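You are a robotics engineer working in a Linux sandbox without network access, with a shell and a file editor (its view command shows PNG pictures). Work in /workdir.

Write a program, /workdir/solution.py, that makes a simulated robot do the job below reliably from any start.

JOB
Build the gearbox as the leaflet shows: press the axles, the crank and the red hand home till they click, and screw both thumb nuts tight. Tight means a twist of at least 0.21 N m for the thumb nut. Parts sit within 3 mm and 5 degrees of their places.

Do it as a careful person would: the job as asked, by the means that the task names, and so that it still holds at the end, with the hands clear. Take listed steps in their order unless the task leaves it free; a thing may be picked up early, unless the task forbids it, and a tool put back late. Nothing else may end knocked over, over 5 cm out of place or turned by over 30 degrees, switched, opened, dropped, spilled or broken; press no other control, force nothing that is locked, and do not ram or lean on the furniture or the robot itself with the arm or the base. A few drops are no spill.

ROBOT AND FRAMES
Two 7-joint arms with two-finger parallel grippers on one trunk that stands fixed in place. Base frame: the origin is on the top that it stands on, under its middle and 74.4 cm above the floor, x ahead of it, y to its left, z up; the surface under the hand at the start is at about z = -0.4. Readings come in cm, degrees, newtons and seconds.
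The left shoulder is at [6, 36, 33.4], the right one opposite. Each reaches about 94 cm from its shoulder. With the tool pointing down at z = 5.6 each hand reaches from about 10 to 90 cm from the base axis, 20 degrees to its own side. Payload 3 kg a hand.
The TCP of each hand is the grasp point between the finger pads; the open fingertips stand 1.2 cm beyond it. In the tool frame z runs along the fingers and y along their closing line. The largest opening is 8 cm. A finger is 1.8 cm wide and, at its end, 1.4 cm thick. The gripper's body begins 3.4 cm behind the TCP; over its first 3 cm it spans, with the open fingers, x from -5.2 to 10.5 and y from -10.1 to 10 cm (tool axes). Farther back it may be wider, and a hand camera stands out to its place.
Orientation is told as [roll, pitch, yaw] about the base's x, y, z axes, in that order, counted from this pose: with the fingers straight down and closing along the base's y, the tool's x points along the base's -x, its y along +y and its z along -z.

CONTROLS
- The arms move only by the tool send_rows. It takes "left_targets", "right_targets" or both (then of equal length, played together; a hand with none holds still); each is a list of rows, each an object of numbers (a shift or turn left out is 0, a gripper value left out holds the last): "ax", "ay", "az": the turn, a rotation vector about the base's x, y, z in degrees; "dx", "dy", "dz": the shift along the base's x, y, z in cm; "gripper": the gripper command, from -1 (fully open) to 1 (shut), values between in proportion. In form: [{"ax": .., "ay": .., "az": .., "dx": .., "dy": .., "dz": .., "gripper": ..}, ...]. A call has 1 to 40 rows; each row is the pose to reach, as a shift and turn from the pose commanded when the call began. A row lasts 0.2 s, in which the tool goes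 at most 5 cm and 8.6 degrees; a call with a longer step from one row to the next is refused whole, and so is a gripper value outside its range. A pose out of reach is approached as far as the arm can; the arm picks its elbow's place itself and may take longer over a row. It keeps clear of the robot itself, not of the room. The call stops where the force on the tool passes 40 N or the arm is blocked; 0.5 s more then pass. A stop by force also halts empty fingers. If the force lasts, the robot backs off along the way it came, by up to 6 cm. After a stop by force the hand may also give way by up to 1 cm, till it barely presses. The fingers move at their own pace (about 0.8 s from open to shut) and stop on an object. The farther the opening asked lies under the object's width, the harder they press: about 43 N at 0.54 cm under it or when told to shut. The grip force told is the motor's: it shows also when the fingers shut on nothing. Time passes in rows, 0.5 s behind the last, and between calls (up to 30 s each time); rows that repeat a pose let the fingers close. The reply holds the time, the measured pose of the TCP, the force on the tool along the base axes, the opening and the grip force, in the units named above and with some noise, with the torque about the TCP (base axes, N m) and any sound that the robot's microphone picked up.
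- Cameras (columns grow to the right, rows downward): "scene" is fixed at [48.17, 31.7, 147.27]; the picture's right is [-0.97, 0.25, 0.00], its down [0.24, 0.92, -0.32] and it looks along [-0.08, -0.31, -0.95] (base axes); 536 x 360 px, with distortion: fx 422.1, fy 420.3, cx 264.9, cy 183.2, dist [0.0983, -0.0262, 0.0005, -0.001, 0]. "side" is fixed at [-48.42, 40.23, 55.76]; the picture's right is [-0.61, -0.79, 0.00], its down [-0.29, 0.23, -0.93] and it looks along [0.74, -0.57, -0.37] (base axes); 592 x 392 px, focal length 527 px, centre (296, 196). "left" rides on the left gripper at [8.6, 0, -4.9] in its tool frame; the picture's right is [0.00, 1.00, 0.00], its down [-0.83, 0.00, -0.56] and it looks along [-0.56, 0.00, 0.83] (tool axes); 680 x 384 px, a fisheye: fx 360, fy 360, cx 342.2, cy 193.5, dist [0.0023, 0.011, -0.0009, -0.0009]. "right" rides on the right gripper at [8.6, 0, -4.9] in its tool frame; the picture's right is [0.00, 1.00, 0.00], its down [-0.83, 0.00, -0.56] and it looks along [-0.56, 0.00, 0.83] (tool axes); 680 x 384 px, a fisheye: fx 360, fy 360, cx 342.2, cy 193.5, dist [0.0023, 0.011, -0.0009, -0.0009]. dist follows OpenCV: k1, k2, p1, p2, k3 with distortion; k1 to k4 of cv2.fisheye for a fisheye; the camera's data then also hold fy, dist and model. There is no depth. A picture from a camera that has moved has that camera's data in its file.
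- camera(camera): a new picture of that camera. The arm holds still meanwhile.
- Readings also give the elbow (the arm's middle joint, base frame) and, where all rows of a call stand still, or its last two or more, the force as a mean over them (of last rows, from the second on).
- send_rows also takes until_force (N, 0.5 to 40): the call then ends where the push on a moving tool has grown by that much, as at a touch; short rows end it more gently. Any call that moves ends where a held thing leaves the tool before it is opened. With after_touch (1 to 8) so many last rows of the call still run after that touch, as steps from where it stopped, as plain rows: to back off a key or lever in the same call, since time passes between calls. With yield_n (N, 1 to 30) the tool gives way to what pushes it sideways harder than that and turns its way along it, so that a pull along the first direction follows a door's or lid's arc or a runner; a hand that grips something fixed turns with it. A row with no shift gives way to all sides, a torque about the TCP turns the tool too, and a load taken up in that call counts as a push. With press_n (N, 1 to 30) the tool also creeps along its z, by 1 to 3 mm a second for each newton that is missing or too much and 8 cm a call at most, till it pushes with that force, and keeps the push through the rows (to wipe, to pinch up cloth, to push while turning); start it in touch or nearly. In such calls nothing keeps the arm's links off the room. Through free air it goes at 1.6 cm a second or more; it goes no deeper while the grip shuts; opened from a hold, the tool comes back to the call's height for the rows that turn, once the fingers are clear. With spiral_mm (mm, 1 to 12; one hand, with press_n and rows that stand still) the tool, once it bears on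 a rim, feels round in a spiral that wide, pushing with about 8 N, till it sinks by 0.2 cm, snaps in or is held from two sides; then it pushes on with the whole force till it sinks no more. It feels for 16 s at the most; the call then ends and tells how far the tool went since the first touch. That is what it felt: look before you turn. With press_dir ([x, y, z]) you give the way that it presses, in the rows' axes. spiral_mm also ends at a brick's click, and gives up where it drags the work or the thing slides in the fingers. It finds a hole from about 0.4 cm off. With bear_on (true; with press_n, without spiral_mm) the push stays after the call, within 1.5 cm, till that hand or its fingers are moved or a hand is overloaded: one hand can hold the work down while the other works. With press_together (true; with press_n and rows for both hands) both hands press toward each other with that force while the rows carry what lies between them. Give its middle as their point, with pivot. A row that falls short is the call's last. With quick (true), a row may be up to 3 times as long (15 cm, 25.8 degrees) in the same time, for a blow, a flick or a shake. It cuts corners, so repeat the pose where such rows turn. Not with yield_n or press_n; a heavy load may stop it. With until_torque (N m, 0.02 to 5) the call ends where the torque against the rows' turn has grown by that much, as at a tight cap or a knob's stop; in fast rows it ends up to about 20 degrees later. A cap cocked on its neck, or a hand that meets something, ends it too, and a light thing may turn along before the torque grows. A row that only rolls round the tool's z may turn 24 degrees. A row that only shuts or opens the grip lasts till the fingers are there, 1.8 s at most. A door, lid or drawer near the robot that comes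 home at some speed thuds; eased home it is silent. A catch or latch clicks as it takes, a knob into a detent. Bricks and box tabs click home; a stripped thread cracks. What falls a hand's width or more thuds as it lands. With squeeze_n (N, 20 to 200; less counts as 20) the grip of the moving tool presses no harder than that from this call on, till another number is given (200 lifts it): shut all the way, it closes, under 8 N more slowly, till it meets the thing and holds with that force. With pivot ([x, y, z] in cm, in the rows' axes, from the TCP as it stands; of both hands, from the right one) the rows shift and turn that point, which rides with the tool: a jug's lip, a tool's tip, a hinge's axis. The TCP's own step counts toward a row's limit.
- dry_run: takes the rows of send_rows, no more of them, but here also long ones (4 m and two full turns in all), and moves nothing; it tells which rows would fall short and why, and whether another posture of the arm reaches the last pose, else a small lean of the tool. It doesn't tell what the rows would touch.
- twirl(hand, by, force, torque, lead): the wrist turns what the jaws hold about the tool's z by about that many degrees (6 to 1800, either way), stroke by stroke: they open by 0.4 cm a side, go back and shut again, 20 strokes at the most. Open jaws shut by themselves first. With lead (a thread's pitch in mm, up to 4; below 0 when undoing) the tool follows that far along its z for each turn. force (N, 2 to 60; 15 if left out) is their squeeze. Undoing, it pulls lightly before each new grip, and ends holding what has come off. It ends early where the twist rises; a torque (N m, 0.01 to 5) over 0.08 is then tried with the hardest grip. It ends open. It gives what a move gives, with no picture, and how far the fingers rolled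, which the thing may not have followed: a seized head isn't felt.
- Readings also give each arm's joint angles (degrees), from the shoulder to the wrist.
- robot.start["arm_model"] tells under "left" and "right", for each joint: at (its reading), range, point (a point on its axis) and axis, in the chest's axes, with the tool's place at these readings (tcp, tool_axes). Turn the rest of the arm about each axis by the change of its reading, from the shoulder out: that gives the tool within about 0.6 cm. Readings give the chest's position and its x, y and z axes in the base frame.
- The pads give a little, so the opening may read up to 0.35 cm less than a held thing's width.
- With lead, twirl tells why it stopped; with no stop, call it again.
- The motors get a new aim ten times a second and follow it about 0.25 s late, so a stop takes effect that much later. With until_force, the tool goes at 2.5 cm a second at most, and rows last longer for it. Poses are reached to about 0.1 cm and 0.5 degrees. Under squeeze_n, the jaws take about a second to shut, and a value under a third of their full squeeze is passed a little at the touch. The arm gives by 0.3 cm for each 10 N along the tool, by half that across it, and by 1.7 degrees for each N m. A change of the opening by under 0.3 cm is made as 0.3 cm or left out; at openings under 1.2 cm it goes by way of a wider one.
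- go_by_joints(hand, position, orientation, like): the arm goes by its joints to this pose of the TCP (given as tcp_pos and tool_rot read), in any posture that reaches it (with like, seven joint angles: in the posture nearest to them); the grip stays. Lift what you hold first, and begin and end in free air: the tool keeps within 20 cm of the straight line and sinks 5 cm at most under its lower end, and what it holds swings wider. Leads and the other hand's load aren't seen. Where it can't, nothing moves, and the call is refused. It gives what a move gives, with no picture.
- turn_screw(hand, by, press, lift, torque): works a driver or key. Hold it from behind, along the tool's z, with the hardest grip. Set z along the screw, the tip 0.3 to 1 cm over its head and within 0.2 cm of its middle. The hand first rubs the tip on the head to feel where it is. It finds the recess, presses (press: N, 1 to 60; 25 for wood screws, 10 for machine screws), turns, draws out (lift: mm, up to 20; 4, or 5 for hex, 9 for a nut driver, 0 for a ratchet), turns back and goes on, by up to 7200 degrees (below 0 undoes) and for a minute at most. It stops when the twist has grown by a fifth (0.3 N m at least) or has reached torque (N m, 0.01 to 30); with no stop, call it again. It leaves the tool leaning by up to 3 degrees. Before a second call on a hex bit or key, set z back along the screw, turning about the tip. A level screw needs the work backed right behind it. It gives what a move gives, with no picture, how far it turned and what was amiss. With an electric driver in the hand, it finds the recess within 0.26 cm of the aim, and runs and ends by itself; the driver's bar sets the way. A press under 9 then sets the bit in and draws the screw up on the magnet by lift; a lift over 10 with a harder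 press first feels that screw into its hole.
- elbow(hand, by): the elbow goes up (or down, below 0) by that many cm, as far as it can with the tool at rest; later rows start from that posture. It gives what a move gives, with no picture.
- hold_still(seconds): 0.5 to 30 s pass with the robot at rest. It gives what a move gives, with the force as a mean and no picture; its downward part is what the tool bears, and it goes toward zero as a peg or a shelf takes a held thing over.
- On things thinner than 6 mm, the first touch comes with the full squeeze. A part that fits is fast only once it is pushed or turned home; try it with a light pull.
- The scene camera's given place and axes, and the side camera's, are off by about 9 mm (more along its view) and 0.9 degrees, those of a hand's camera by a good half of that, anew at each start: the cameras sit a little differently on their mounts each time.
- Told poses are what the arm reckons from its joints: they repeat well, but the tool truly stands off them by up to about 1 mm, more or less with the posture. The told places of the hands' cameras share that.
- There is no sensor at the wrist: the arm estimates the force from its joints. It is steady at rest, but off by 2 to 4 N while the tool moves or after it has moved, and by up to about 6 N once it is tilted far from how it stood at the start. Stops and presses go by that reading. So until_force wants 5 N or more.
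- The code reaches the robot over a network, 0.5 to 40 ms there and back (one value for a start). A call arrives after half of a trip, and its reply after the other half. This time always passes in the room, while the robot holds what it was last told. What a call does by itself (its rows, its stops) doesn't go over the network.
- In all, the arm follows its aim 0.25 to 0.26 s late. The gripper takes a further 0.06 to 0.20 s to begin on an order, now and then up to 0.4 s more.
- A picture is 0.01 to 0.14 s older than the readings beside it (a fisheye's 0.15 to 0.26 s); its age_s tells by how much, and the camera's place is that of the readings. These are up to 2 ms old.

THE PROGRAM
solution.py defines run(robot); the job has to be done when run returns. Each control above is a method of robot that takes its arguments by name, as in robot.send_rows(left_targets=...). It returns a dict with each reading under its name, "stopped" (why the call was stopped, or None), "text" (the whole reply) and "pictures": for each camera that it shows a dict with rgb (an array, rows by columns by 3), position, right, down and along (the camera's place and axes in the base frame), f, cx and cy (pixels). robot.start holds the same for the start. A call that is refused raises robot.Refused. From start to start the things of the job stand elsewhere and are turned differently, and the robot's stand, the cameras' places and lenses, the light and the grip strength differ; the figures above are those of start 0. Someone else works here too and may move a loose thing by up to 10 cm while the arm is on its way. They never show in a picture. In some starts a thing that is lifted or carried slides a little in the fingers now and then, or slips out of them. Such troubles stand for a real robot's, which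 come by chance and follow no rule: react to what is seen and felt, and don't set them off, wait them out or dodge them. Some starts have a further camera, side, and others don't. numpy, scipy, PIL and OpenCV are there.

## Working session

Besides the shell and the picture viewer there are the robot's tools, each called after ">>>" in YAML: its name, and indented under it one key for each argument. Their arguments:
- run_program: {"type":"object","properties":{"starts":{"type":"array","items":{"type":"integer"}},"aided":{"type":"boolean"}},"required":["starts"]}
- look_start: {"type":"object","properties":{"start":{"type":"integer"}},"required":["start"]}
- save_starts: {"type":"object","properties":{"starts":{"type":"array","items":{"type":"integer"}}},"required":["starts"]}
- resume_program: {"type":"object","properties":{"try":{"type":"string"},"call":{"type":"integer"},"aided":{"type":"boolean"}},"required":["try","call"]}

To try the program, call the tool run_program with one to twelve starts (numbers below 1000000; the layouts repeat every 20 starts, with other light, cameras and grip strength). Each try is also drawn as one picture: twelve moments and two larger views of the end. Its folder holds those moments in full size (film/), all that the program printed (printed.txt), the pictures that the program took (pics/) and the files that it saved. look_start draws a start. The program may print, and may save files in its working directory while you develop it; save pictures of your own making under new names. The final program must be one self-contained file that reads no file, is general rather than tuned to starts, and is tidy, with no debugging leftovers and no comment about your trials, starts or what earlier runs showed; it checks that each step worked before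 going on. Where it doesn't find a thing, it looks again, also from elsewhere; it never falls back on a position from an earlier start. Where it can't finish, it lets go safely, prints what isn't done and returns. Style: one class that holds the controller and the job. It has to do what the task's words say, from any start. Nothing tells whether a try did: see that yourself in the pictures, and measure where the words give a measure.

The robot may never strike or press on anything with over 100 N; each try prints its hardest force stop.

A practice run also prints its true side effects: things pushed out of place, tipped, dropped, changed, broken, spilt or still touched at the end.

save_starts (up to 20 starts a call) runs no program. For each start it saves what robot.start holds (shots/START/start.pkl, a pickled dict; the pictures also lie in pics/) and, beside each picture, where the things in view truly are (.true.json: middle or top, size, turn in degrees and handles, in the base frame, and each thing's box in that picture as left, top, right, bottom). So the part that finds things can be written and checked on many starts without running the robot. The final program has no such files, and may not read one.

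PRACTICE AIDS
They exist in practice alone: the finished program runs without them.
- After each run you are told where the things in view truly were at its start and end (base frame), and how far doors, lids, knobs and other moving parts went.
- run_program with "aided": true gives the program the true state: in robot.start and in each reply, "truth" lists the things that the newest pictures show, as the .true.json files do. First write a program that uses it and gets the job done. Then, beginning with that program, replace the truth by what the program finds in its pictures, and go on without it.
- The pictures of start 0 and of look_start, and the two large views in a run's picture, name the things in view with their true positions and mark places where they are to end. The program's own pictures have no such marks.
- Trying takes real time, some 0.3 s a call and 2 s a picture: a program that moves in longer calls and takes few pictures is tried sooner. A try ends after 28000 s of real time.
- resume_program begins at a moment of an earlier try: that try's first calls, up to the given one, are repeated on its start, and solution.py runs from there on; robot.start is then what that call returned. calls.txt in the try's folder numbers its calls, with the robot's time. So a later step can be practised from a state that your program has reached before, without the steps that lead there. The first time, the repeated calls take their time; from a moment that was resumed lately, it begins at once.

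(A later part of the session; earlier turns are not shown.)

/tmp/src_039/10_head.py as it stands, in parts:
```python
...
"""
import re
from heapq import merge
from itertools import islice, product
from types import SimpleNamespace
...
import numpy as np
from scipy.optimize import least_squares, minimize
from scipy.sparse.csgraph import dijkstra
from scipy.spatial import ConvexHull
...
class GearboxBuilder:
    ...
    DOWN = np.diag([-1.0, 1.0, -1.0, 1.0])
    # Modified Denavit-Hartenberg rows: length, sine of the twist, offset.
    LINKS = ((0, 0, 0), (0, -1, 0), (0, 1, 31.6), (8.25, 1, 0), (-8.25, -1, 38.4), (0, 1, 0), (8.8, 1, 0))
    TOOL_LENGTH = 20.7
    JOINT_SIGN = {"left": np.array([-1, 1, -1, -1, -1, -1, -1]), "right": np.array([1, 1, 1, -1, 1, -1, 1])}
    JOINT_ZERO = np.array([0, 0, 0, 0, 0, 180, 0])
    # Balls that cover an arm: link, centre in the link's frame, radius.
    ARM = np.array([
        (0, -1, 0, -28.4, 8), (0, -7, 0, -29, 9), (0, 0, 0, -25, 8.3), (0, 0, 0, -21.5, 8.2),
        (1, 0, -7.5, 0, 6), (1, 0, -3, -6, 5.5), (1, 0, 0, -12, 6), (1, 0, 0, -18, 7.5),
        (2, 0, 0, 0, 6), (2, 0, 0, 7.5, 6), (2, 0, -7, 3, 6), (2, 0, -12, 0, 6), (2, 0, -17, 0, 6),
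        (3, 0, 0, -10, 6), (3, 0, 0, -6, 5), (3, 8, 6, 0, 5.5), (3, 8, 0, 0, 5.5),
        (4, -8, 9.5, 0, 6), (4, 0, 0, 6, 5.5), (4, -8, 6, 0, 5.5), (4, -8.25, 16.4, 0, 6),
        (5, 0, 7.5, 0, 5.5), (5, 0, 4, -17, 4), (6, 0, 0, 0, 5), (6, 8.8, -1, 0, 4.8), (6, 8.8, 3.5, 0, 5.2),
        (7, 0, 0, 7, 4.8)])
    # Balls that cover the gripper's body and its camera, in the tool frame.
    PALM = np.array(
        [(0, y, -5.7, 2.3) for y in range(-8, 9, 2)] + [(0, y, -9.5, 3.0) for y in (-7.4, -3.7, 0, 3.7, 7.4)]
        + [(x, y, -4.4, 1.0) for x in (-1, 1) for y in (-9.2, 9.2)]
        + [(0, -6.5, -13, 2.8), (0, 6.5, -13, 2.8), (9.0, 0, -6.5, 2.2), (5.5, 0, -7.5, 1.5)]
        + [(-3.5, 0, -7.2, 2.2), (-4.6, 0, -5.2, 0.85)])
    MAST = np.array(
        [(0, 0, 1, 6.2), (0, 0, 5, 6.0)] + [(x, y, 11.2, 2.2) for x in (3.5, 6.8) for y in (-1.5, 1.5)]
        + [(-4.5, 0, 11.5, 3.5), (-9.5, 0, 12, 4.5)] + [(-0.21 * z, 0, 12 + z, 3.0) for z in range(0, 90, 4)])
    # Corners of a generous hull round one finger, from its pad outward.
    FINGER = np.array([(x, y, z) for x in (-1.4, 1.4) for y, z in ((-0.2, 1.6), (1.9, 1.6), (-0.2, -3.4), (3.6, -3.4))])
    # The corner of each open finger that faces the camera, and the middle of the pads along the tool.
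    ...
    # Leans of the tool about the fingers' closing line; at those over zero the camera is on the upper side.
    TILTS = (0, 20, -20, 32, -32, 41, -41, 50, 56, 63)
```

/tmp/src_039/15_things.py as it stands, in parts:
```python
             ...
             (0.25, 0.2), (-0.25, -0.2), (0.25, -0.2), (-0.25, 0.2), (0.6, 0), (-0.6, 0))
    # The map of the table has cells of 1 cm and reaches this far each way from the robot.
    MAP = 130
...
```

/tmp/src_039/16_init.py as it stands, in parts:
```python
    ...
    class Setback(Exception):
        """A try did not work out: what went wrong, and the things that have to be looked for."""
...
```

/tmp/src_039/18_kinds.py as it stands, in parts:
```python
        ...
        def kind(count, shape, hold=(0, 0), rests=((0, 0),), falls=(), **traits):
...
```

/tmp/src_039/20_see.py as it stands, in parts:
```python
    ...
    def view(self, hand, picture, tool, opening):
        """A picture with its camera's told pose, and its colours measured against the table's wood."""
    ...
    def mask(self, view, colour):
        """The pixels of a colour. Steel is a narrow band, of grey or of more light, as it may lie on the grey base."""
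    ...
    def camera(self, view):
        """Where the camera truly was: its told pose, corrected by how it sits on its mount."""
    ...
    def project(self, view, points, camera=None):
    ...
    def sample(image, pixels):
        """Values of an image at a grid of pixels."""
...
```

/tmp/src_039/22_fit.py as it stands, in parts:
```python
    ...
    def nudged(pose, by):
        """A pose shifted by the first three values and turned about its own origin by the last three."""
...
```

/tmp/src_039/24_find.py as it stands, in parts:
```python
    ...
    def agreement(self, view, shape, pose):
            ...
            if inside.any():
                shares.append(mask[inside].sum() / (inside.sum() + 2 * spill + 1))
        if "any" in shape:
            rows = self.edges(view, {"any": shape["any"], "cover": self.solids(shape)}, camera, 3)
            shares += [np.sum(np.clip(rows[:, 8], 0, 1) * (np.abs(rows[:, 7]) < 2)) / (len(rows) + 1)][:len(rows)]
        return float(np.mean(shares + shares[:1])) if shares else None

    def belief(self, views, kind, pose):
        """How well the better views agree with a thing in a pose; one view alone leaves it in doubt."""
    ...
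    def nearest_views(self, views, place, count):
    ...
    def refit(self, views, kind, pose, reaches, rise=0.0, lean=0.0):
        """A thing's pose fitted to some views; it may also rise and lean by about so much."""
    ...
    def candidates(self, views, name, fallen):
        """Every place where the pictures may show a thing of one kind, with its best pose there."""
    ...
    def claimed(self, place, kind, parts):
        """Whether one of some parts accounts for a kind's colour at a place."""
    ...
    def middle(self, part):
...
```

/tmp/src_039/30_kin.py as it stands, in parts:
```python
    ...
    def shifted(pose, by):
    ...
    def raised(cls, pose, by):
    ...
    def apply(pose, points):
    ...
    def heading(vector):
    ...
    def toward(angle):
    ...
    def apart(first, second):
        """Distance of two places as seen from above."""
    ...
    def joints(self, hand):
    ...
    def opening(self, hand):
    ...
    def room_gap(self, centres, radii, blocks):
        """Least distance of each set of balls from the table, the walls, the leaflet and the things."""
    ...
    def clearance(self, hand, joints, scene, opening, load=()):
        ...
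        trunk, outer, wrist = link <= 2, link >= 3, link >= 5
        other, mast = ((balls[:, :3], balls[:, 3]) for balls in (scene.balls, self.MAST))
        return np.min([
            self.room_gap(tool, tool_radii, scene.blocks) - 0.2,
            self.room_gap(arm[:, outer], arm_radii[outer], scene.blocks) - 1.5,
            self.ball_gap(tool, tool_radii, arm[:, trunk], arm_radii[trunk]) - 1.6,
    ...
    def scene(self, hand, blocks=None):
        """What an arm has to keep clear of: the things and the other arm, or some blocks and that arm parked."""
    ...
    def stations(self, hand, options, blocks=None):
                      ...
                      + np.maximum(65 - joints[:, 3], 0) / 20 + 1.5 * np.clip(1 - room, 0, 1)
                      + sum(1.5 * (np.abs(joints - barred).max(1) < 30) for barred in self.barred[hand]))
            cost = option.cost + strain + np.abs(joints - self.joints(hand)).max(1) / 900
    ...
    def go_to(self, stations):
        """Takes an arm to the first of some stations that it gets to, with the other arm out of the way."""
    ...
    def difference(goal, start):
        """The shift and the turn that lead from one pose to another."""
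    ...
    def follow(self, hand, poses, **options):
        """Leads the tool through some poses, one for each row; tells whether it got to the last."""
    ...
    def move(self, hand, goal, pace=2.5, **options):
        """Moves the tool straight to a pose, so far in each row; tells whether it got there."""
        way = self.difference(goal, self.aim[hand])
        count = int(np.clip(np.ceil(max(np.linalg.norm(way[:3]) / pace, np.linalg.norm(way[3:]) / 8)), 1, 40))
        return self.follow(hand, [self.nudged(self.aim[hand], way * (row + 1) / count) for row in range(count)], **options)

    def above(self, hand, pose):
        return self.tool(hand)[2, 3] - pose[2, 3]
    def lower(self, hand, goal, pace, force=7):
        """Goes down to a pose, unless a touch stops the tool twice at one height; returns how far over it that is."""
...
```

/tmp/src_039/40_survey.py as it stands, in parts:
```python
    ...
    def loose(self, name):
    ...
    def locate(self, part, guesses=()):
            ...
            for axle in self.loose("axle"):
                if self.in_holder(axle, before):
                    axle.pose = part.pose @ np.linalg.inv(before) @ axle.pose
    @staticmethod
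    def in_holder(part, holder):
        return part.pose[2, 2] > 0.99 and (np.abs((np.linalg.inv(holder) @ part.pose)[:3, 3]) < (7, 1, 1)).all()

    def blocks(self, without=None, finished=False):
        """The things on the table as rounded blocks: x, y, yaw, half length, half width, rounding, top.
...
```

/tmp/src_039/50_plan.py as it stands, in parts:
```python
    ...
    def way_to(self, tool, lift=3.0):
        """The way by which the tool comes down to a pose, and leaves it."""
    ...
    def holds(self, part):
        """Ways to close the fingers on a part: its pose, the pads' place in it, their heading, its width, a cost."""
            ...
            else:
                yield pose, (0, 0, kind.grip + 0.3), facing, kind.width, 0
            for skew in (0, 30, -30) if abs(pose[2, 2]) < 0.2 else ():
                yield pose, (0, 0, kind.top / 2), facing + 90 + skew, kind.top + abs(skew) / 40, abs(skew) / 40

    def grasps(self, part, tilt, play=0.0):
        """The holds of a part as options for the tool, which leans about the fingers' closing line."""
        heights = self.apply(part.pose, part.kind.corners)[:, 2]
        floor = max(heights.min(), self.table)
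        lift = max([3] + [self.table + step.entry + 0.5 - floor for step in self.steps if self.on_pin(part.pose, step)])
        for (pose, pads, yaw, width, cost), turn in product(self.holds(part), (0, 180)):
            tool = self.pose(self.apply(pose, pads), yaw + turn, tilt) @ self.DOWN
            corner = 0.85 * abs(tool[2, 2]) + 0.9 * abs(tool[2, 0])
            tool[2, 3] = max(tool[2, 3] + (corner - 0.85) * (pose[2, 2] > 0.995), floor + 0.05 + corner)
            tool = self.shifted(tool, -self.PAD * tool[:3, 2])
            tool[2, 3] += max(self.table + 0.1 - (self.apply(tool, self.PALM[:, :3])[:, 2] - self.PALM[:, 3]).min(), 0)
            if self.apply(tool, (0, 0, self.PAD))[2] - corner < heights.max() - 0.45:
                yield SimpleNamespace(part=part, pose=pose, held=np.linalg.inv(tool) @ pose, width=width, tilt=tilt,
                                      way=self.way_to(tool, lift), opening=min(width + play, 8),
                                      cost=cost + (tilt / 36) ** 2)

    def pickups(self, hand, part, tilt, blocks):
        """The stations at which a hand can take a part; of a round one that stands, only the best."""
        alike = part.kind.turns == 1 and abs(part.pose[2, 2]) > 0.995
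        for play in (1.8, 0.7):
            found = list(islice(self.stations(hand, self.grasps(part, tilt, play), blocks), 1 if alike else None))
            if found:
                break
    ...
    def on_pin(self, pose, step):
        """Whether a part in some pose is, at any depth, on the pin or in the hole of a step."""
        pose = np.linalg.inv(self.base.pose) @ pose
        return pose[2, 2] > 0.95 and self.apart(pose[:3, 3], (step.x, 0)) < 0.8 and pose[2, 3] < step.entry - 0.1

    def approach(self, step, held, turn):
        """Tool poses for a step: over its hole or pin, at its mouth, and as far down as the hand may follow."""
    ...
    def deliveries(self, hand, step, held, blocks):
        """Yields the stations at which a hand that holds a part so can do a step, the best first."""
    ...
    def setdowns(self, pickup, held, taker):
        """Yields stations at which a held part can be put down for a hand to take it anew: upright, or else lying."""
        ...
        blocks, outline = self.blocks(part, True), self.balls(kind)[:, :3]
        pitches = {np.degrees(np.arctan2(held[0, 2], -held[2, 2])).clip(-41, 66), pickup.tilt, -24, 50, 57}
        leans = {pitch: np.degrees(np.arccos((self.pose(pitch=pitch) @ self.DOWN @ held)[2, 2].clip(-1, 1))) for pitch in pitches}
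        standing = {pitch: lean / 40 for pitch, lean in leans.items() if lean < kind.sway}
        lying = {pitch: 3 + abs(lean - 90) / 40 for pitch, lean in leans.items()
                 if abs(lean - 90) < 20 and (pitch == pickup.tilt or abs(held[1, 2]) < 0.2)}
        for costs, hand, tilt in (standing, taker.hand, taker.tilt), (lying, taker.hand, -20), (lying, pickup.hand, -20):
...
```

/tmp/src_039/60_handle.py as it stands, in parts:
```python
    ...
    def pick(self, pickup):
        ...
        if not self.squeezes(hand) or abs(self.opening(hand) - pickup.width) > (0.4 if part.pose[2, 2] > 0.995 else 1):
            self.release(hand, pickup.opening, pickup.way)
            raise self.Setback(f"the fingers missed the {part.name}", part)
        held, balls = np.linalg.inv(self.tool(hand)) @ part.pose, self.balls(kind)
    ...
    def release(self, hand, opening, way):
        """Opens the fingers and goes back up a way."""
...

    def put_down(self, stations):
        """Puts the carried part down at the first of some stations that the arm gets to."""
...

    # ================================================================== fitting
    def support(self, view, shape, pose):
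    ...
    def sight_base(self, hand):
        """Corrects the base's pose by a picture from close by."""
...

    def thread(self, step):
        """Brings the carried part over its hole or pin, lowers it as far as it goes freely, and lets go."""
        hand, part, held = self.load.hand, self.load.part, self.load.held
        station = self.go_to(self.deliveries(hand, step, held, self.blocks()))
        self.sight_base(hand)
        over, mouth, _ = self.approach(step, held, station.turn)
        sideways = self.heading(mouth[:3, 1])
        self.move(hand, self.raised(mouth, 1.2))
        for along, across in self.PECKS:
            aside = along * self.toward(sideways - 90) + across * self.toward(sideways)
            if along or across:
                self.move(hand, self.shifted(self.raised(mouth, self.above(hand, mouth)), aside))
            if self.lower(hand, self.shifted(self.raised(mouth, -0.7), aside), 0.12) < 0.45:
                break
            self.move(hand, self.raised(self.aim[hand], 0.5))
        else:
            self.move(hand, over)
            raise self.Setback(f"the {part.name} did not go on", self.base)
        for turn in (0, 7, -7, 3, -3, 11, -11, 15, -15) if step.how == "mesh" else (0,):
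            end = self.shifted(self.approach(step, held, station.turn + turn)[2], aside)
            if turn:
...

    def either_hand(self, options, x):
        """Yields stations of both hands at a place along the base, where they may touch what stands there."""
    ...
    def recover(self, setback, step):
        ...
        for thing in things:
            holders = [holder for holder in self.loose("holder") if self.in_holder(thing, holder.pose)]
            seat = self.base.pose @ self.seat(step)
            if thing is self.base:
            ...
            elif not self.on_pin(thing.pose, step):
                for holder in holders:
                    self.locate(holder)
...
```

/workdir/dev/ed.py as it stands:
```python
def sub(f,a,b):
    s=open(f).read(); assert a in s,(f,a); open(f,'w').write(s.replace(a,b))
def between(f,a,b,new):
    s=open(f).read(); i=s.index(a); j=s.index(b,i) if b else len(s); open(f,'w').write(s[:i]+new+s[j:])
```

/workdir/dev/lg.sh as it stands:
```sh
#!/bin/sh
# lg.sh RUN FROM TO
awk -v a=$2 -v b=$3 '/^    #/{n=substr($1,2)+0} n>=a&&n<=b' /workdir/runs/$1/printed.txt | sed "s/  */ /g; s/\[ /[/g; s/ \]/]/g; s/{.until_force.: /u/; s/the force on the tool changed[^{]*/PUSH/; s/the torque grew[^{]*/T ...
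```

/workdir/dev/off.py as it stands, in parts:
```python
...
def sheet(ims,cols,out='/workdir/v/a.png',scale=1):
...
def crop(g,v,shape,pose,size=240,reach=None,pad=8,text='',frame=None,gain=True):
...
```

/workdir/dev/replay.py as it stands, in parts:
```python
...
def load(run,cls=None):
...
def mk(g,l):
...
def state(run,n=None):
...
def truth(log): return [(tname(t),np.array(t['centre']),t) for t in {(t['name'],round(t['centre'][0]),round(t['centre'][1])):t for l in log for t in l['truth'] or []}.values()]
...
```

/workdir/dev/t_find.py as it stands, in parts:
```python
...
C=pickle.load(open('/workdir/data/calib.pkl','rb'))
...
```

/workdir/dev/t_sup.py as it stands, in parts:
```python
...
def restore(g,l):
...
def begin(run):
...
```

```bash
cd /workdir && sh dev/lg.sh 039_start21 167 225 | grep -E "u7" | awk '{print $4,$5,$6}' | tr '\n' ' '; echo; sh dev/lg.sh 039_start21 220 232 | cut -c1-130;  sh dev/lg.sh 039_start10 448 510 | grep -E "u7|look" | awk '{print $1,$3,$4,$5,$6,$9}' | tr '\n' ' '; echo; sh dev/lg.sh 039_start24 365 405 | cut -c1-110 | sed 's/Tz.*op/op/'; cat dev/seq.py
```

```text
[28.69 5.18 8.37] [28.74 5.2 8.41] [28.66 5.31 8.43] [28.67 5.53 8.4] [28.86 5.24 8.35] [28.97 5.29 8.4] [29.04 5.67 8.39] [29.05 5.67 8.35] [28.6 5.01 9.] [28.61 5. 9.03] [28.79 5.7 8.97] [28.7 5.69 9.] [28.89 5.03 9.] [28.81 5.02 8.99] [29.14 5.43 8.97] [29.15 5.46 8.97] [28.51 5.21 8.99] [28.48 5.3 8.98] [29.16 5.83 8.93] [29.12 5.9 8.89] [28.48 4.79 8.89] [28.55 4.87 8.89] 
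 #220 r [28.45 4.87 9.36] [0.1 -19.8 55.9] F [0.6 -2.9 0.5] Tz 0.09 op 0.67 41.3 
 #221 r [28.7 5.33 10.51] [0.1 -19.8 55.9] F [1.8 -3.1 -1.5] Tz 0.0 op 0.67 41.1 
Setback: the axle did not go on.
 #222 r go_b [52.69 10.62 16.92] [-7. -38.1 58.8] F [-0.1 -3. 1.3] Tz 0.06 op 0.67 41.4 
 #223 r go_b [41.46 19.17 12.43] [-7.7 -21.9 95.3] F [0.2 -2.3 0.3] Tz 0.11 op 0.67 40.8 
 #224 r go_b [28.49 24.78 12.87] [-0.1 -19.7 132.8] F [2.3 -0.3 -0.6] Tz 0.28 op 0.67 40.7 
 #225 r [27.34 25.98 9.53] [-0.2 -19.7 132.7] F [-0.5 -1.4 10.8] Tz 0.02 op 0.67 40.6 
 #226 r u7} [27.34 25.88 9.45] [-0.2 -19.9 132.8] F [1.8 -0.2 1.5] Tz -0.04 op 0.67 40.6 PUSH
 #227 r [27.41 25.7 9.78] [0.2 -20.3 132.6] F [1.1 -1.6 0.9] Tz -0.21 op 0.67 41.3 
 #228 r u7} [27.38 25.75 9.45] [0.3 -20.2 132.6] F [-0.1 -1.9 1.] Tz -0.1 op 0.67 40.9 PUSH
 #229 r [27.38 25.75 9.44] [0.3 -20.2 132.7] F [-0.3 -1.8 0.9] Tz -0.1 op 2.58 0.1 
 #230 r [27.39 25.75 9.11] [-0.1 -19.9 132.8] F [-0.3 -0.4 0.9] Tz 0.09 op 2.58 0.0 
 #231 r [28.32 24.8 12.94] [-0.2 -19.9 132.8] F [1.8 -0.3 0.7] Tz -0.1 op 2.58 0.1 
 put down axle [27.44 25.84 -0.25] 1.0
 #232 r go_b [60.9 -22.92 41.78] [1.5 4.6 48.4] F [-0.3 -1.9 1.9] Tz -0.1 op 2.58 0.1 
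#449 u7} [32.6 0.49 8.93] 57.7] #451 u7} [32.62 0.49 8.95] 58.3] #454 u7} [32.65 0.5 8.96] 52.] #456 u7} [32.65 0.49 8.94] 52.] #459 u7} [32.57 0.52 8.95] 65.4] #461 u7} [32.62 0.51 8.94] 65.9] #464 u7} [32.6 0.51 8.94] 44.3] #466 u7} [32.61 0.47 8.94] 43.8] #469 u7} [32.62 0.52 8.95] 69.8] #471 u7} [32.66 0.52 8.93] 69.8] #474 u7} [32.6 0.56 8.97] 40.4] #476 u7} [32.61 0.46 8.95] 39.9] #482 ([32.7, 0.5, 8.0], 53.0, 10.9]) #483 u7} [32.63 0.53 12.02] 39.9] #484 u7} [32.68 0.54 11.86] 39.9] #486 u7} [32.57 0.47 11.86] 39.9] #491 ([32.8, 0.4, 7.9], 53.0, 10.9]) #499 ([32.6, 0.5, 13.0], 69.0, 15.8]) #501 u7} [32.61 0.52 10.16] 54.8] #502 u7} [32.64 0.55 8.88] 54.8] #504 u7} [32.67 0.5 8.87] 54.8] #507 u7} [32.64 0.48 7.96] 62.] 
 #365 r [22.26 -8.22 9.99] [-0.1 0.1 7.8] F [-0.1 -0.9 -1.9] op 1.96 22.2 
 picked: op 1.97 held [0.01 -0. 3.72]
 #366 r go_b [25.39 -3. 17.01] [-0.1 0. 7.8] F [-0.9 0.8 -1.3] op 1.96 21.8 
 #367 r go_b [29.17 14.34 14.1] [0.1 0.2 46.4] F [-2.3 -1.4 -1.5] op 1.96 22.5 
 #369 look ([29.2, 14.3, 12.5], 85.0, 0, [10.3, 14.7])
 #369 support 0.79
 #370 r [29.16 14.3 12.3] [0. 0.2 46.4] F [-1.4 -0.4 -0.6] op 1.96 22.4 
 #371 r u7} [29.14 14.31 10.42] [0. 0.2 46.4] F [1. 1.2 -0.3] op 1.95 21.8 
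 #372 r u7} [29.16 14.46 6.81] [0. 0. 46.4] F [2.3 2.4 0.] op 1.94 22.2 PUSH
 #373 r [29.07 14.2 7.08] [0.1 0.1 46.4] F [0.4 -1.1 -1.9] op 1.94 22.4 
 #374 r u7} [29.1 14.32 6.89] [0. 0.2 46.4] F [-0.2 3.7 -0.9] op 1.94 22.2 PUSH
 #375 r [29.08 14.17 7.64] [0. 0.2 46.4] F [-0.5 1. -2.] op 1.94 21.9 
 #376 r [29.12 14.22 7.66] [0. 0.2 53.4] F [-0.2 -0.3 -2.] op 1.94 21.8 
 #377 r u7} [29.11 14.31 6.84] [0. 0.2 53.3] F [-0.4 0.1 0.4] op 1.94 21.8 PUSH
 #378 r [29.07 14.24 7.07] [0. 0.2 53.4] F [-1.6 0.5 -1.7] op 1.94 22.2 
 #379 r u7} [29.1 14.41 6.79] [0. 0.2 53.3] F [-0.4 1.4 1.5] op 1.94 22.0 PUSH
 #380 r [29.07 14.27 7.45] [0. 0.2 53.3] F [-1.5 1. -2.5] op 1.94 21.8 
 #381 r [29.03 14.22 7.42] [0. -0.3 39.8] F [-0.6 1.2 -2.1] op 1.94 22.3 
 #382 r u7} [29.08 14.3 6.89] [-0.1 -0.1 39.9] F [-0.4 1.6 -0.1] op 1.94 21.8 PUSH
 #383 r [29.13 14.25 7.18] [-0.1 -0.1 39.4] F [-1.8 1.2 -0.6] op 1.94 21.7 
 #384 r u7} [29.16 14.37 6.85] [-0.1 -0.3 39.4] F [0.7 0.5 -0.2] op 1.94 21.7 PUSH
 #385 r [29.08 14.22 7.5] [-0.1 -0.1 39.4] F [-0.5 -0.4 -2.1] op 1.94 21.4 
 #386 r [29.06 14.23 7.49] [0. 0.3 49.] F [0.9 2.1 -0.4] op 1.94 22.3 
 #387 r u7} [29.1 14.33 6.88] [0. 0.5 49.] F [-0.3 1.6 0.7] op 1.94 21.8 PUSH
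 #388 r [29.05 14.21 7.14] [0.1 0.3 49.5] F [-1.9 -1. -2.1] op 1.94 22.1 
 #389 r u7} [29.12 14.29 6.87] [0.1 0.2 49.6] F [0.7 1.2 -0.7] op 1.94 22.2 PUSH
 #390 r [29.06 14.24 7.61] [0.1 0.3 49.5] F [-0.7 0.9 -0.7] op 1.94 21.9 
 #391 r [29.04 14.23 7.6] [0.1 0.1 43.5] F [-0.2 0.5 0.3] op 1.94 22.7 
 #392 r u7} [29.11 14.37 6.84] [0. -0.1 43.6] F [0.4 0.8 1.2] op 1.95 22.0 PUSH
 #393 r [29.07 14.26 6.98] [0.1 -0.1 43.6] F [0.1 1. -3.6] op 1.94 22.2 
 #394 r u7} [29.09 14.31 6.88] [0.1 0. 43.6] F [-0.3 1.7 -2.1] op 1.94 22.0 PUSH
 #395 r [29.01 14.25 7.61] [0.1 0. 43.6] F [-0.4 -0.4 -2.3] op 1.94 22.0 
 #396 r [29.03 14.25 7.65] [0.1 0.3 57.1] F [-0.6 1.8 -2.3] op 1.94 21.7 
 #397 r u7} [29.07 14.33 6.89] [0.1 0.2 57.] F [0.1 2.1 -1.1] op 1.94 22.7 PUSH
 #398 r [29.05 14.31 7.19] [0.1 0.2 57.5] F [-0.7 -2. -0.9] op 1.94 22.0 
 #399 r u7} [29.13 14.4 6.81] [0. 0.2 57.5] F [-1.2 0.1 2.4] op 1.95 22.0 PUSH
 #400 r [29.11 14.27 7.53] [0.1 0.2 57.5] F [-0.5 -2. -2.3] op 1.94 21.9 
 #401 r [29.04 14.29 7.53] [-0.2 0.1 35.5] F [-0.6 -0.2 -0.7] op 1.94 22.1 
 #402 r u7} [29.08 14.32 6.88] [-0.2 0. 35.6] F [0.1 1.7 -0.3] op 1.95 22.3 PUSH
 #403 r [29.08 14.2 7.1] [0. 0.2 35.3] F [-1.7 1.5 -0.7] op 1.94 21.8 
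 #404 r u7} [29.15 14.31 6.85] [0. 0.1 35.3] F [0. 1.5 -1.4] op 1.95 21.8 PUSH
 #405 r [29.11 14.26 7.59] [0. 0.2 35.3] F [0.5 1. -2.1] op 1.94 22.7 
from replay import *
run=sys.argv[1]; ns=[int(x) for x in sys.argv[2].split(',')]
g,log=load(run); ims=[]
x0,x1=(170,510) if len(sys.argv)<4 else (0,680)
for l in log:
    if l['n'] in ns or (len(ns)==2 and ns[0]<=l['n']<=ns[1]):
        im=np.array(Image.open(l['file']).convert('RGB'))[::-1,::-1][:,x0:x1].copy()
        im=np.clip(im*(110/max(im.mean(),20)),0,255).astype('uint8')
        cv2.putText(im,f"{l['n']} {l['cur']}",(2,378),0,.45,(255,255,255)); ims.append(im)
sheet(ims,4 if x0 else 2)
```

```bash
cd /workdir/dev && cat > /tmp/t2.py <<'E'
import sys; sys.path.insert(0,'/workdir/dev')
from t_sup import *
g,log=begin('039_start24')
for l in log:
    if l['by'].startswith('pick') and l['cur'] in('white gear','blue gear','green gear','pinion'):
        restore(g,l); v=mk(g,l); p=[q for q in g.parts if q.name==l['cur']][0]
        P=g.refit([v],p.kind,p.pose,(24,14,8,5,4)); a=np.linspace(0,2*np.pi,360,endpoint=False); r=3.35 if 'gear' in p.name else 1.75
        px=g.project(v,g.apply(P,np.c_[r*np.cos(a),r*np.sin(a),a*0+.8]))
        s=g.sample(g.mask(v,p.kind.colour).astype('float32'),px[None])[0]; F=np.abs(np.fft.rfft(s)); k=np.argsort(-F[6:])[:3]+6
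        print(l['cur'],k,F[k].round())
E
OMP_NUM_THREADS=1 python3 /tmp/t2.py; python3 seq.py 039_start21 145,155,100000
```

```text
pinion [12 24 13] [74. 25. 24.]
white gear [24 23 22] [1. 1. 1.]
white gear [22 25 26] [19. 16. 15.]
blue gear [23 22 24] [58. 45. 21.]
green gear [23 24 47] [52. 51. 20.]
```

View /workdir/v/a.png

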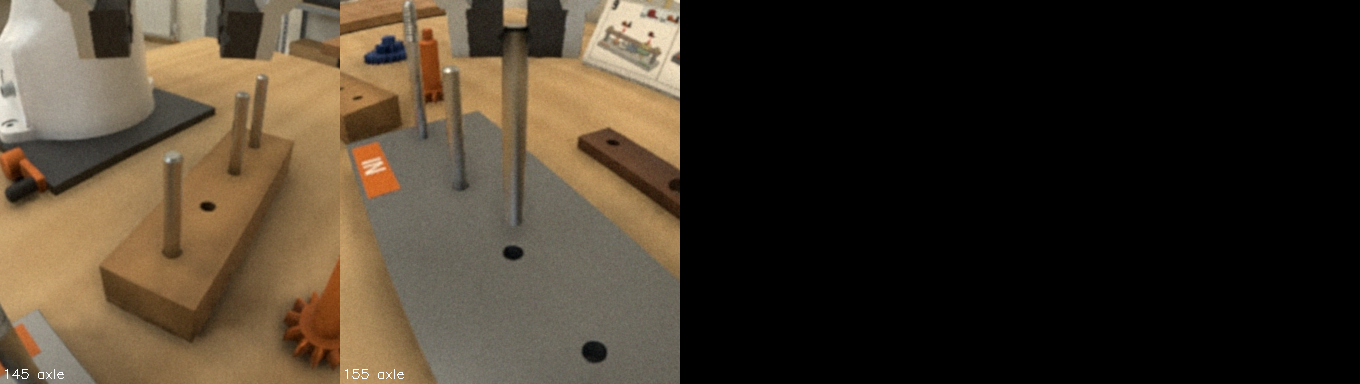

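```bash
cd /workdir && for s in 10 21 23 24 25 35; do grep -E "^STEP (9|10|11|12) " runs/039_start$s/printed.txt | awk '{if(p)printf "%d ",$4-p; p=$4} END{print ""}'; done
cat > /tmp/e.py <<'E'
import sys; sys.path.insert(0,'dev')
from ed import *
H='src/10_head.py'; K='src/30_kin.py'; P='src/50_plan.py'; A='src/60_handle.py'
sub(H,"""        (0, -1, 0, -28.4, 8), (0, -7, 0, -29, 9), (0, 0, 0, -25, 8.3), (0, 0, 0, -21.5, 8.2),
""","""        (0, -1, 0, -28.4, 8), (0, -7, 0, -29, 9),
""")
sub(H,"""(9.0, 0, -6.5, 2.2), (5.5, 0, -7.5, 1.5)]
        + [(-3.5, 0, -7.2, 2.2), (-4.6, 0, -5.2, 0.85)])""","""(9.0, 0, -7.0, 2.0), (5.5, 0, -7.5, 1.5), (-3.5, 0, -7.2, 2.2)]
        + [(x, y, z, 0.7) for x, z in ((8.75, -5.05), (-4.7, -5.05)) for y in (-1.2, 1.2)])
    # The robot keeps its grippers out of a drum round each arm's foot: its radius, its bottom and its top.
    DRUM = (10.55, 3.0, 14.5)""")
sub(H,"50, 56, 63)","50, 56)")
sub(K,"""        other, mast = (""","""        radius, bottom, top = self.DRUM
        beside = np.min([np.linalg.norm(tool[..., :2] - shoulder[:2], axis=2) for shoulder in self.shoulder.values()], 0)
        other, mast = (""")
sub(K,"""            self.room_gap(tool, tool_radii, scene.blocks) - 0.2,
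""","""            (np.max([beside - radius, bottom - tool[..., 2], tool[..., 2] - top], 0) - tool_radii).min(1) * 2,
            self.room_gap(tool, tool_radii, scene.blocks) - 0.2,
""")
sub(K,"sum(1.5 * (np.abs(joints - barred).max(1) < 30) for barred in self.barred[hand]))","sum(np.maximum(1.5 - np.abs(joints - barred).max(1) / 30, 0) for barred in self.barred[hand]))")
between(K,"        way = self.difference(goal, self.aim[hand])\n        count","    def above(","""        start, way = self.aim[hand], self.difference(goal, self.aim[hand])
        count = int(np.clip(np.ceil(max(np.linalg.norm(way[:3]) / pace, np.linalg.norm(way[3:]) / 8)), 1, 40))
        there = self.follow(hand, [self.nudged(start, way * (row + 1) / count) for row in range(count)], **options)
        if "on the row's line" in (self.state["stopped"] or ""):
            gone = self.difference(self.tool(hand), start)[:3] @ way[:3] / max(way[:3] @ way[:3], 1e-4)
            self.aim[hand] = self.nudged(start, way * np.clip(gone, 0, 1))
        return there

""")
between(P,"    def grasps(","    def pickups(",'''    def grasps(self, part, tilt, play=0.0):
        """The holds of a part as options for the tool, which leans about the fingers' closing line.

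        A tool that leans far may also stay back a little and hold the part with the tips of its pads.
        """
        heights = self.apply(part.pose, part.kind.corners)[:, 2]
        floor = max(heights.min(), self.table)
        lift = max([3 + 1.5 * bool(self.holders_of(part.pose))]
                   + [self.table + step.entry + 1 - floor for step in self.steps if self.on_pin(part.pose, step)])
        for (pose, pads, yaw, width, cost), turn, back in product(self.holds(part), (0, 180), {0, 0.45 * (tilt > 45)}):
            tool = self.pose(self.apply(pose, pads) - back * self.toward(yaw + turn + 180), yaw + turn, tilt) @ self.DOWN
            corner = 0.85 * abs(tool[2, 2]) + 0.9 * abs(tool[2, 0])
            body = (self.PALM[:, 3] - (self.PALM[:, :3] - (0, 0, self.PAD)) @ tool[2, :3]).max()
            tool[2, 3] = max(tool[2, 3] + (corner - 0.85 - back) * (pose[2, 2] > 0.995),
                             floor + 0.05 + corner, self.table + 0.1 + body)
            if tool[2, 3] - corner + back < heights.max() - 0.45:
                tool = self.shifted(tool, -self.PAD * tool[:3, 2])
                yield SimpleNamespace(part=part, pose=pose, held=np.linalg.inv(tool) @ pose, width=width, tilt=tilt,
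                                      way=self.way_to(tool, lift), opening=min(width + play, 8),
                                      cost=cost + (tilt / 36) ** 2 + 2 * back)

''')
sub(P,"self.apart(pose[:3, 3], (step.x, 0)) < 0.8","self.apart(pose[:3, 3], (step.x, 0)) < 1.15")
S='src/40_survey.py'
sub(S,"if self.in_holder(axle, before):","if self.in_holder(axle.pose, before):")
between(S,"    def in_holder(","    def blocks(","""    def in_holder(pose, holder):
        return pose[2, 2] > 0.99 and (np.abs((np.linalg.inv(holder) @ pose)[:3, 3]) < (7, 1, 1)).all()

    def holders_of(self, pose):
        return [holder for holder in self.loose("holder") if self.in_holder(pose, holder.pose)]

""")
sub(A,"""holders = [holder for holder in self.loose("holder") if self.in_holder(thing, holder.pose)]
            seat""","seat")
sub(A,"for holder in holders:","for holder in self.holders_of(thing.pose):")
sub(A,"""            self.release(hand, pickup.opening, pickup.way)
            raise""","""            self.barred[hand].append(self.joints(hand))
            self.release(hand, pickup.opening, pickup.way)
            raise""")
between(A,"    def put_down(","    # ================================================================== fitting",'''    def seek(self, hand, mouth):
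        """Feels round a pose for the way into a hole or on to a pin; returns by what shift of it that was found.

        The part may have slid down in the fingers, so the highest touch tells the true level of the mouth.
        """
        sideways, pecks, heights, level = self.heading(mouth[:3, 1]), list(self.PECKS), {}, 0.0
        self.move(hand, self.raised(mouth, self.above(hand, mouth)))
        self.lower(hand, self.raised(mouth, 1.2), 0.3)
        while pecks:
            along, across = peck = pecks.pop(0)
            aside = along * self.toward(sideways - 90) + across * self.toward(sideways)
            if heights:
                self.move(hand, self.shifted(self.raised(mouth, level + 0.5), aside))
            heights[peck] = level - 0.7 + self.lower(hand, self.shifted(self.raised(mouth, level - 0.7), aside), 0.12)
            if heights[peck] < level - 0.25:
                return aside + (0, 0, level)
            level, deepest = max(level, heights[peck]), min(heights, key=heights.get)
            if heights[deepest] < level - 0.35:
                pecks.insert(0, deepest)
            self.move(hand, self.raised(self.aim[hand], 1.3))
        self.move(hand, self.raised(mouth, 3))
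        raise self.Setback(f"the {self.load.part.name} did not go on", self.base)

    def put_down(self, stations):
        """Puts the carried part down at the first of some stations that the arm gets to."""
        part = self.load.part
        station = self.go_to(stations)
        self.move(station.hand, station.way[1])
        shift = self.seek(station.hand, self.raised(station.way[2], 2.4)) if self.holders_of(station.pose) else 0
        self.lower(station.hand, self.shifted(station.way[2], shift), 0.3)
        self.release(station.hand, station.opening, station.way)
        part.pose = station.pose

    def let_go(self):
        """Puts what a hand still carries back where it was taken, or on a free spot, or else down where the hand is."""
        if not self.load:
            return
        hand, pickup = self.load.hand, self.load.pickup
        back = [] if any(self.on_pin(pickup.pose, step) for step in self.steps) else [pickup] * 2
        for stations in back, self.setdowns(pickup, self.load.held, SimpleNamespace(hand=hand, tilt=0)):
            with suppress(self.Setback):
                if self.load:
                    self.put_down(stations)
        if self.load:
            way, self.load = [self.aim[hand], self.raised(self.aim[hand], self.table + 1.3 - self.aim[hand][2, 3])], None
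            self.lower(hand, way[1], 0.5)
            self.release(hand, self.opening(hand) + 1.2, way)

''')
sub(A,"self.move(hand, self.shifted(self.raised(mouth, level + 0.5), aside))","self.move(hand, self.shifted(self.raised(mouth, self.above(hand, mouth)), aside))")
sub(H,"import re\n","import re\nfrom contextlib import suppress\n")
sub(H,"from scipy.optimize import least_squares, minimize\n","")
between(A,"    def thread(","    def either_hand(",'''    def thread(self, step):
        """Brings the carried part over its hole or pin, lowers it, turning a gear till its teeth mesh, and lets go."""
        hand, part, held = self.load.hand, self.load.part, self.load.held
        station = self.go_to(self.deliveries(hand, step, held, self.blocks()))
        self.sight_base(hand)
        over, mouth, _ = self.approach(step, held, station.turn)
        shift = self.seek(hand, mouth)
        for turn in self.MESHING if step.how == "mesh" else (0,):
            end = self.shifted(self.approach(step, held, station.turn + turn)[2], shift)
            if turn:
                self.move(hand, self.raised(self.aim[hand], 0.7))
                self.move(hand, self.raised(end, self.above(hand, end)))
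            if self.lower(hand, end, 0.2) < 0.55:
                break
        for force in (12, 24) if step.how == "press" and self.above(hand, end) < 1.6 else ():
            if force == 12 or not self.clicked:
                self.move(hand, self.raised(end, -0.9), 0.08, until_force=force)
        self.release(hand, part.kind.width + 1, [self.raised(self.aim[hand], -self.above(hand, over)), end])

''')
sub('src/15_things.py',"    # The map of the table","""    # Turns at which a wheel is tried, ever finer, over the pitch of its 24 teeth.
    MESHING = (0, 7.5, -3.75, 3.75, -5.6, -1.9, 1.9, 5.6, -6.6, -4.7, -2.8, -0.9, 0.9, 2.8, 4.7, 6.6)
    # The map of the table""")
sub(P,"pickup.tilt, -24, 50, 57}","pickup.tilt, -24, -35, 50, 56}")
sub(P,"lying = {pitch: 3 + abs(lean - 90) / 40 for","lying = {pitch: 3 + (lean - 90) ** 2 / 800 for")
sub(P,"if abs(lean - 90) < 20 and","if abs(lean - 90) < 36 and")
E
python3 /tmp/e.py; grep -n "least_squares\|minimize" src/*.py; cd dev; OMP_NUM_THREADS=1 python3 /tmp/t1.py | sed 's/np.float64//g' | head -14; OMP_NUM_THREADS=1 timeout 560 python3 t_plan3.py 21 36 35,0,10 31
```

```text
27 34 104 
32 28 34 
27 34 32 
101 54 35 
35 31 30 
27 40 27 
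left left -50 20 ((18.8), (3.0))
left left -50 35 ((16.0), (1.0))
left left -50 50 ((13.0), (0.1))
left left -50 57 ((11.8), (0.1))
left left -50 64 ((11.8), (0.1))
left left -50 -24 ((16.2), (3.4))
left left -50 -35 ((12.6), (3.5))
right left -50 20 ((18.8), (3.1))
right left -50 35 ((16.0), (3.3))
right left -50 50 ((13.0), (3.7))
right left -50 57 ((11.8), (3.9))
right left -50 64 ((11.8), (4.0))
right left -50 -24 ((13.6), (1.6))
right left -50 -35 ((12.2), (1.9))
21 base [29.  3.] -94 time 46
   short collar right [ 19. -37.] tilt 50 c 2.2 d 0.4 2s
   tall collar right [ 16. -26.] tilt 50 c 2.1 d 0.4 2s
  NOWAY crank no h [array([11., 26.])] 2s
36 base [29.  1.] -94 time 50
  relay early bridge left [39.  4.] tilt 0 w 3.2 c 1.3 -> [42. 10.] up 1.0 c 1.2 0s
  NOWAY medium collar no h [array([ 14., -29.])] 4s
  relay  crank left [30. 43.] tilt -24 w 5.1 c 1.1 -> [40. 48.] up 1.0 c 0.3 1s
35,0,10 base [26. 14.] -88 time 61
   axle left [24. 42.] tilt 41 c 1.6 d 0.1 4s
   axle left [24. 38.] tilt 41 c 1.8 d 0.2 2s
     screw right tilt 20 c 1.6
   nut left [ 7. 24.] tilt 56 c 3.6 d 0.2 4s
  relay  crank left [52. 54.] tilt 0 w 5.1 c 0.1 -> [40. 18.] up 0.0 c 3.1 1s
  relay  crank right [40. 18.] tilt -10 w 5.1 c 0.3 -> [40. 18.] up 1.0 c 1.3 2s
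31 base [25. 24.] -130 time 72
  relay early tall collar right [ 6. 14.] tilt 20 w 1.8 c 2.2 -> [24.  4.] up 1.0 c 0.3 3s
   axle left [49. 44.] tilt 41 c 1.4 d 0.1 2s
  NOWAY short collar no h [array([ 8., 19.]), array([13., 28.])] 5s
  NOWAY short collar no h [array([13., 28.])] 3s
   medium collar left [-11. -11.] tilt 41 c 2.8 d 0.2 3s
   blue gear left [24. 48.] tilt 41 c 1.4 d 0.1 2s
   sleeve left [ -0. -14.] tilt 32 c 2.8 d 1.3 3s
     screw left tilt 20 c 1.5
   nut right [-12.   7.] tilt 32 c 2.9 d 0.9 3s
  relay  crank left [57. 60.] tilt -10 w 5.1 c 0.3 -> [56. 60.] up 1.0 c 0.7 2s
```

```bash
cd /workdir && cat > /tmp/e.py <<'E'
import sys; sys.path.insert(0,'dev')
from ed import *
P='src/50_plan.py'; A='src/60_handle.py'
sub(P,"{0, 0.45 * (tilt > 45)}","(0, 0.4, 0.7)[:1 + 2 * (tilt > 45)]")
sub(P,"""        for (pose, pads, yaw, width, cost), turn, back in product(self.holds(part), (0, 180), (0, 0.4, 0.7)[:1 + 2 * (tilt > 45)]):
""","""        backs = (0, 0.4, 0.7) if tilt > 45 else (0,)
        for (pose, pads, yaw, width, cost), turn, back in product(self.holds(part), (0, 180), backs):
""")
between(P,"""            else:
                yield pose, (0, 0, kind.grip + 0.3)""","    def grasps(","""            else:
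                yield pose, (0, 0, kind.grip + 0.3), facing, kind.width, 0
                for along, skew in product((kind.top / 2, kind.top - 0.4), (0, 25, -25)) if kind.ends == 2 else ():
                    yield pose, (0, 0, along), facing + skew, kind.width + 0.05 + abs(skew) / 35, 1 + abs(skew) / 40
            ends = [(0, kind.top)] + [(3.33, kind.height)] * (part.name == "crank")
            for (x, length), skew in product(ends, (0, 30, -30)) if abs(pose[2, 2]) < 0.2 else ():
                if length + abs(skew) / 40 < 7.5:
                    yield pose, (x, 0, length / 2), facing + 90 + skew, length + abs(skew) / 40, abs(skew) / 40 + length / 8

""")
sub(A,"""            end = self.shifted(self.approach(step, held, station.turn + turn)[2], shift)
""","""            end = self.shifted(self.approach(step, held, station.turn + turn)[2], shift + bool(turn) * outward)
""")
sub(A,"""        shift = self.seek(hand, mouth)
""","""        shift, outward = self.seek(hand, mouth), 0.1 * self.base.pose[:3, 0]
""")
sub(A,"if self.lower(hand, end, 0.2) < 0.55:","if self.lower(hand, end, 0.2, 11 if turn else 7) < 0.55:")
sub('src/15_things.py',", -6.6, -4.7, -2.8, -0.9, 0.9, 2.8, 4.7, 6.6)",")")
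E
python3 /tmp/e.py; cd dev; cat > t_loc.py <<'E'
from t_sup import *
from multiprocessing import Pool
def groups(run):
    g,log=begin(run); cur=[]
    for l in log+[None]:
        if l and l['cur'] and l['by'].split('<')[0] in('inspect','look_from'): cur.append(l)
        elif cur: yield g,cur; cur=[]
def one(a):
    run,*names=a.split(','); out=[]; ims=[]
    for g,L in groups(run):
        name=L[0]['cur']
        if names and name not in names and str(L[0]['n']) not in names: continue
        restore(g,L[-1]); V=[mk(g,l) for l in L]; t=time.time()
        g.parts=[p for p in g.parts if p.name!=name or p.seat is not None or g.holders_of(p.pose)]
        T=[c for n,c,_ in truth(L) if n==name]; C=[]
        for c in sorted(g.candidates(V,name,True),key=lambda p:-p.belief):
            if c.belief>.45 and not g.claimed(g.middle(c),c.kind,C): C.append(c)
        out.append(f"\n {L[0]['n']}({len(V)}v {time.time()-t:.0f}s) {name}:")
        for c in C[:4]:
            m=g.middle(c); ok=any(np.linalg.norm(m-x)<1.3 for x in T); out.append(f'{c.belief:.2f}{"T"*ok}@{m[0]:.0f},{m[1]:.0f},{m[2]-g.table:.1f}')
            ims.append(crop(g,g.nearest_views(V,m,1)[0],c.kind.shape,c.pose,128,None,10,f"{L[0]['n']} {c.belief:.2f}{'T'*ok}"))
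    return run+' '.join(out),ims
if __name__=='__main__':
    R=Pool(2).map(one,sys.argv[1:],1)
    for r in R: print(r[0])
    sheet([i for r in R for i in r[1]][:50],10,'/workdir/v/b.png')
E
OMP_NUM_THREADS=1 timeout 570 python3 t_loc.py 039_start41,axle 039_start21,axle 039_start18,axle
```

```text
039_start41
 169(6v 3s) axle: 0.70T@31,60,0.4 0.56@48,32,0.4 0.55@55,54,0.4 0.46@30,49,2.1 
 235(3v 3s) axle: 0.56T@31,60,0.4 0.49@31,61,0.4 0.45@28,49,2.1 
 249(49v 48s) axle: 0.64T@31,60,0.4 0.60T@28,41,4.4 0.56@28,49,2.0 0.53@29,49,2.1 
 537(12v 10s) axle: 0.84@19,48,0.4 0.75T@31,60,0.3 0.72T@24,36,2.4 0.52@13,-3,2.4 
 591(3v 2s) axle: 0.68T@31,60,0.4 0.64@18,47,0.4 0.46@30,49,2.1 
 643(9v 10s) axle: 0.81@19,48,0.3 0.56T@24,36,2.4 0.53@17,46,0.4 0.52@28,49,2.0 
 684(18v 18s) axle: 0.83@19,48,0.3 0.61T@24,36,2.4 0.59@20,49,0.4 0.49@26,49,2.0 
 770(50v 26s) axle: 0.78@19,48,0.4 0.59@17,46,0.4 0.59@29,49,2.1 0.57@29,42,5.5
039_start21
 236(12v 11s) axle: 0.87T@26,28,3.2 0.62@25,29,3.3 0.57@27,26,3.2 0.55@29,19,2.1
039_start18
 233(62v 50s) axle: 0.75T@55,-27,0.5 0.54@26,6,2.0 0.51@29,6,2.0 0.47@1,-29,0.4 
 536(72v 60s) axle: 0.53@29,6,2.0 0.53@28,-26,0.4 0.50@27,6,2.1 0.47@44,-8,0.4 
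 834(118v 89s) axle: 0.60@29,6,2.0 0.55@27,6,2.0 0.51@3,-27,0.3 0.50@-7,-26,0.4
```

View /workdir/v/b.png

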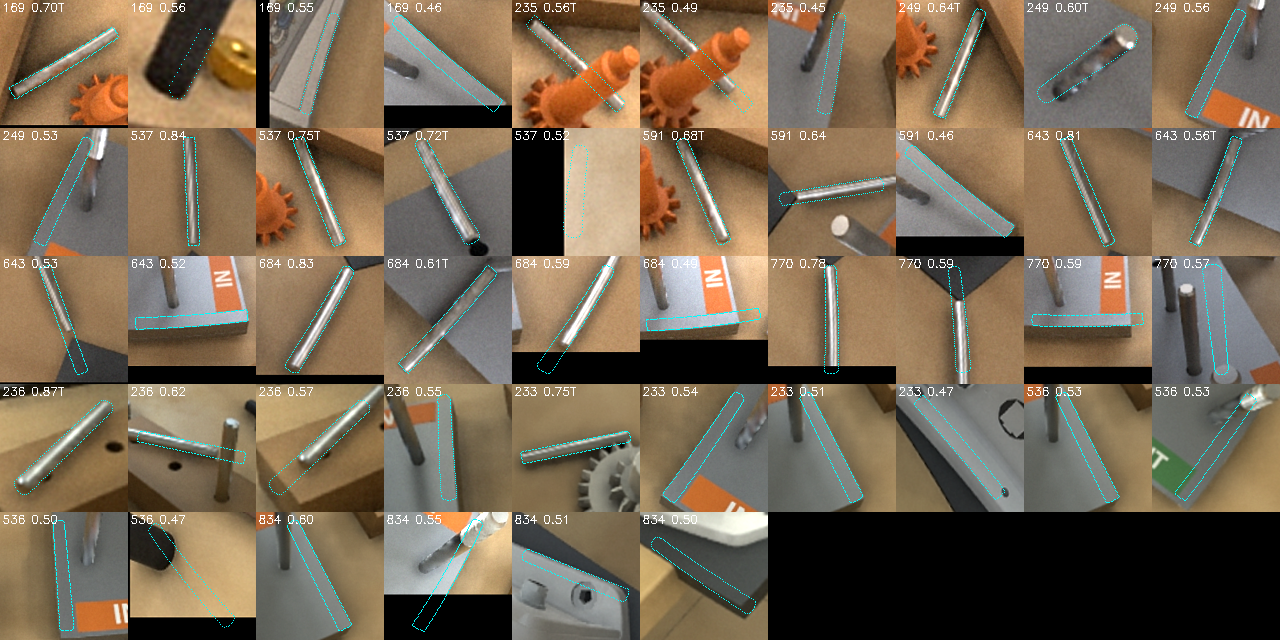

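```bash
cd /workdir && cat > /tmp/e.py <<'E'
import sys; sys.path.insert(0,'dev')
from ed import *
F='src/24_find.py'
sub(F,"""                shares.append(mask[inside].sum() / (inside.sum() + 2 * spill + 1))
""","""                shares.append(mask[inside].sum() / (inside.sum() + 2 * spill + 1))
            if shares and colour == "steel" and pose[2, 2] < 0.9:
                shares = [np.sqrt(shares[0] * self.glint(view, pose))]
""")
sub(F,"    def belief(",'''    def glint(self, view, pose):
        """The share of a lying axle's length along which a streak runs that is brighter than both its flanks."""
        across = np.cross(pose[:3, 2], pose[:3, 3] - self.camera(view)[:3, 3])
        grid = [pose[:3, 3] + along * pose[:3, 2] + aside * across / np.linalg.norm(across)
                for along, aside in product(np.linspace(0.2, 7.2, 30), np.linspace(-0.48, 0.48, 13))]
        light = self.sample(view.tint[..., 2], self.project(view, grid)[None]).reshape(10, 3, 13).mean(1)
        flanks = np.maximum(np.minimum.accumulate(light, 1), np.minimum.accumulate(light[:, ::-1], 1)[:, ::-1])
        return np.minimum((light - flanks).max(1) / 0.15, 1).mean()

    def belief(''')
E
python3 /tmp/e.py; cd dev; OMP_NUM_THREADS=1 timeout 570 python3 t_loc.py 039_start41,axle 039_start21,axle 039_start18,233,536
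```

```text
039_start41
 169(6v 4s) axle: 0.81T@31,60,0.4 
 235(3v 3s) axle: 0.57T@31,60,0.4 0.48@31,61,0.4 
 249(49v 42s) axle: 0.75T@31,60,0.4 0.60T@28,41,4.4 
 537(12v 11s) axle: 0.92@19,48,0.4 0.85T@31,60,0.3 0.81T@24,36,2.4 0.63@30,59,1.1 
 591(3v 2s) axle: 0.81T@31,60,0.4 0.77@18,47,0.4 
 643(9v 10s) axle: 0.90@19,48,0.3 0.68T@24,36,2.4 0.61@21,49,0.4 0.60@17,46,0.4 
 684(18v 19s) axle: 0.91@19,48,0.3 0.75T@24,36,2.3 0.60@21,36,2.3 0.56@21,50,0.4 
 770(50v 29s) axle: 0.88@19,48,0.4 0.63@17,46,0.4 0.57@29,42,5.5 0.50@29,49,2.1
039_start21
 236(12v 12s) axle: 0.95T@26,28,3.2 0.68@25,29,3.3 0.66@27,26,3.2
039_start18
 233(62v 41s) axle: 0.84T@55,-27,0.5 0.51@23,2,2.0 
 536(72v 55s) axle: 0.58@24,-21,0.4 0.54@23,2,2.0 0.52@24,-23,0.8 0.49@22,4,0.4
```

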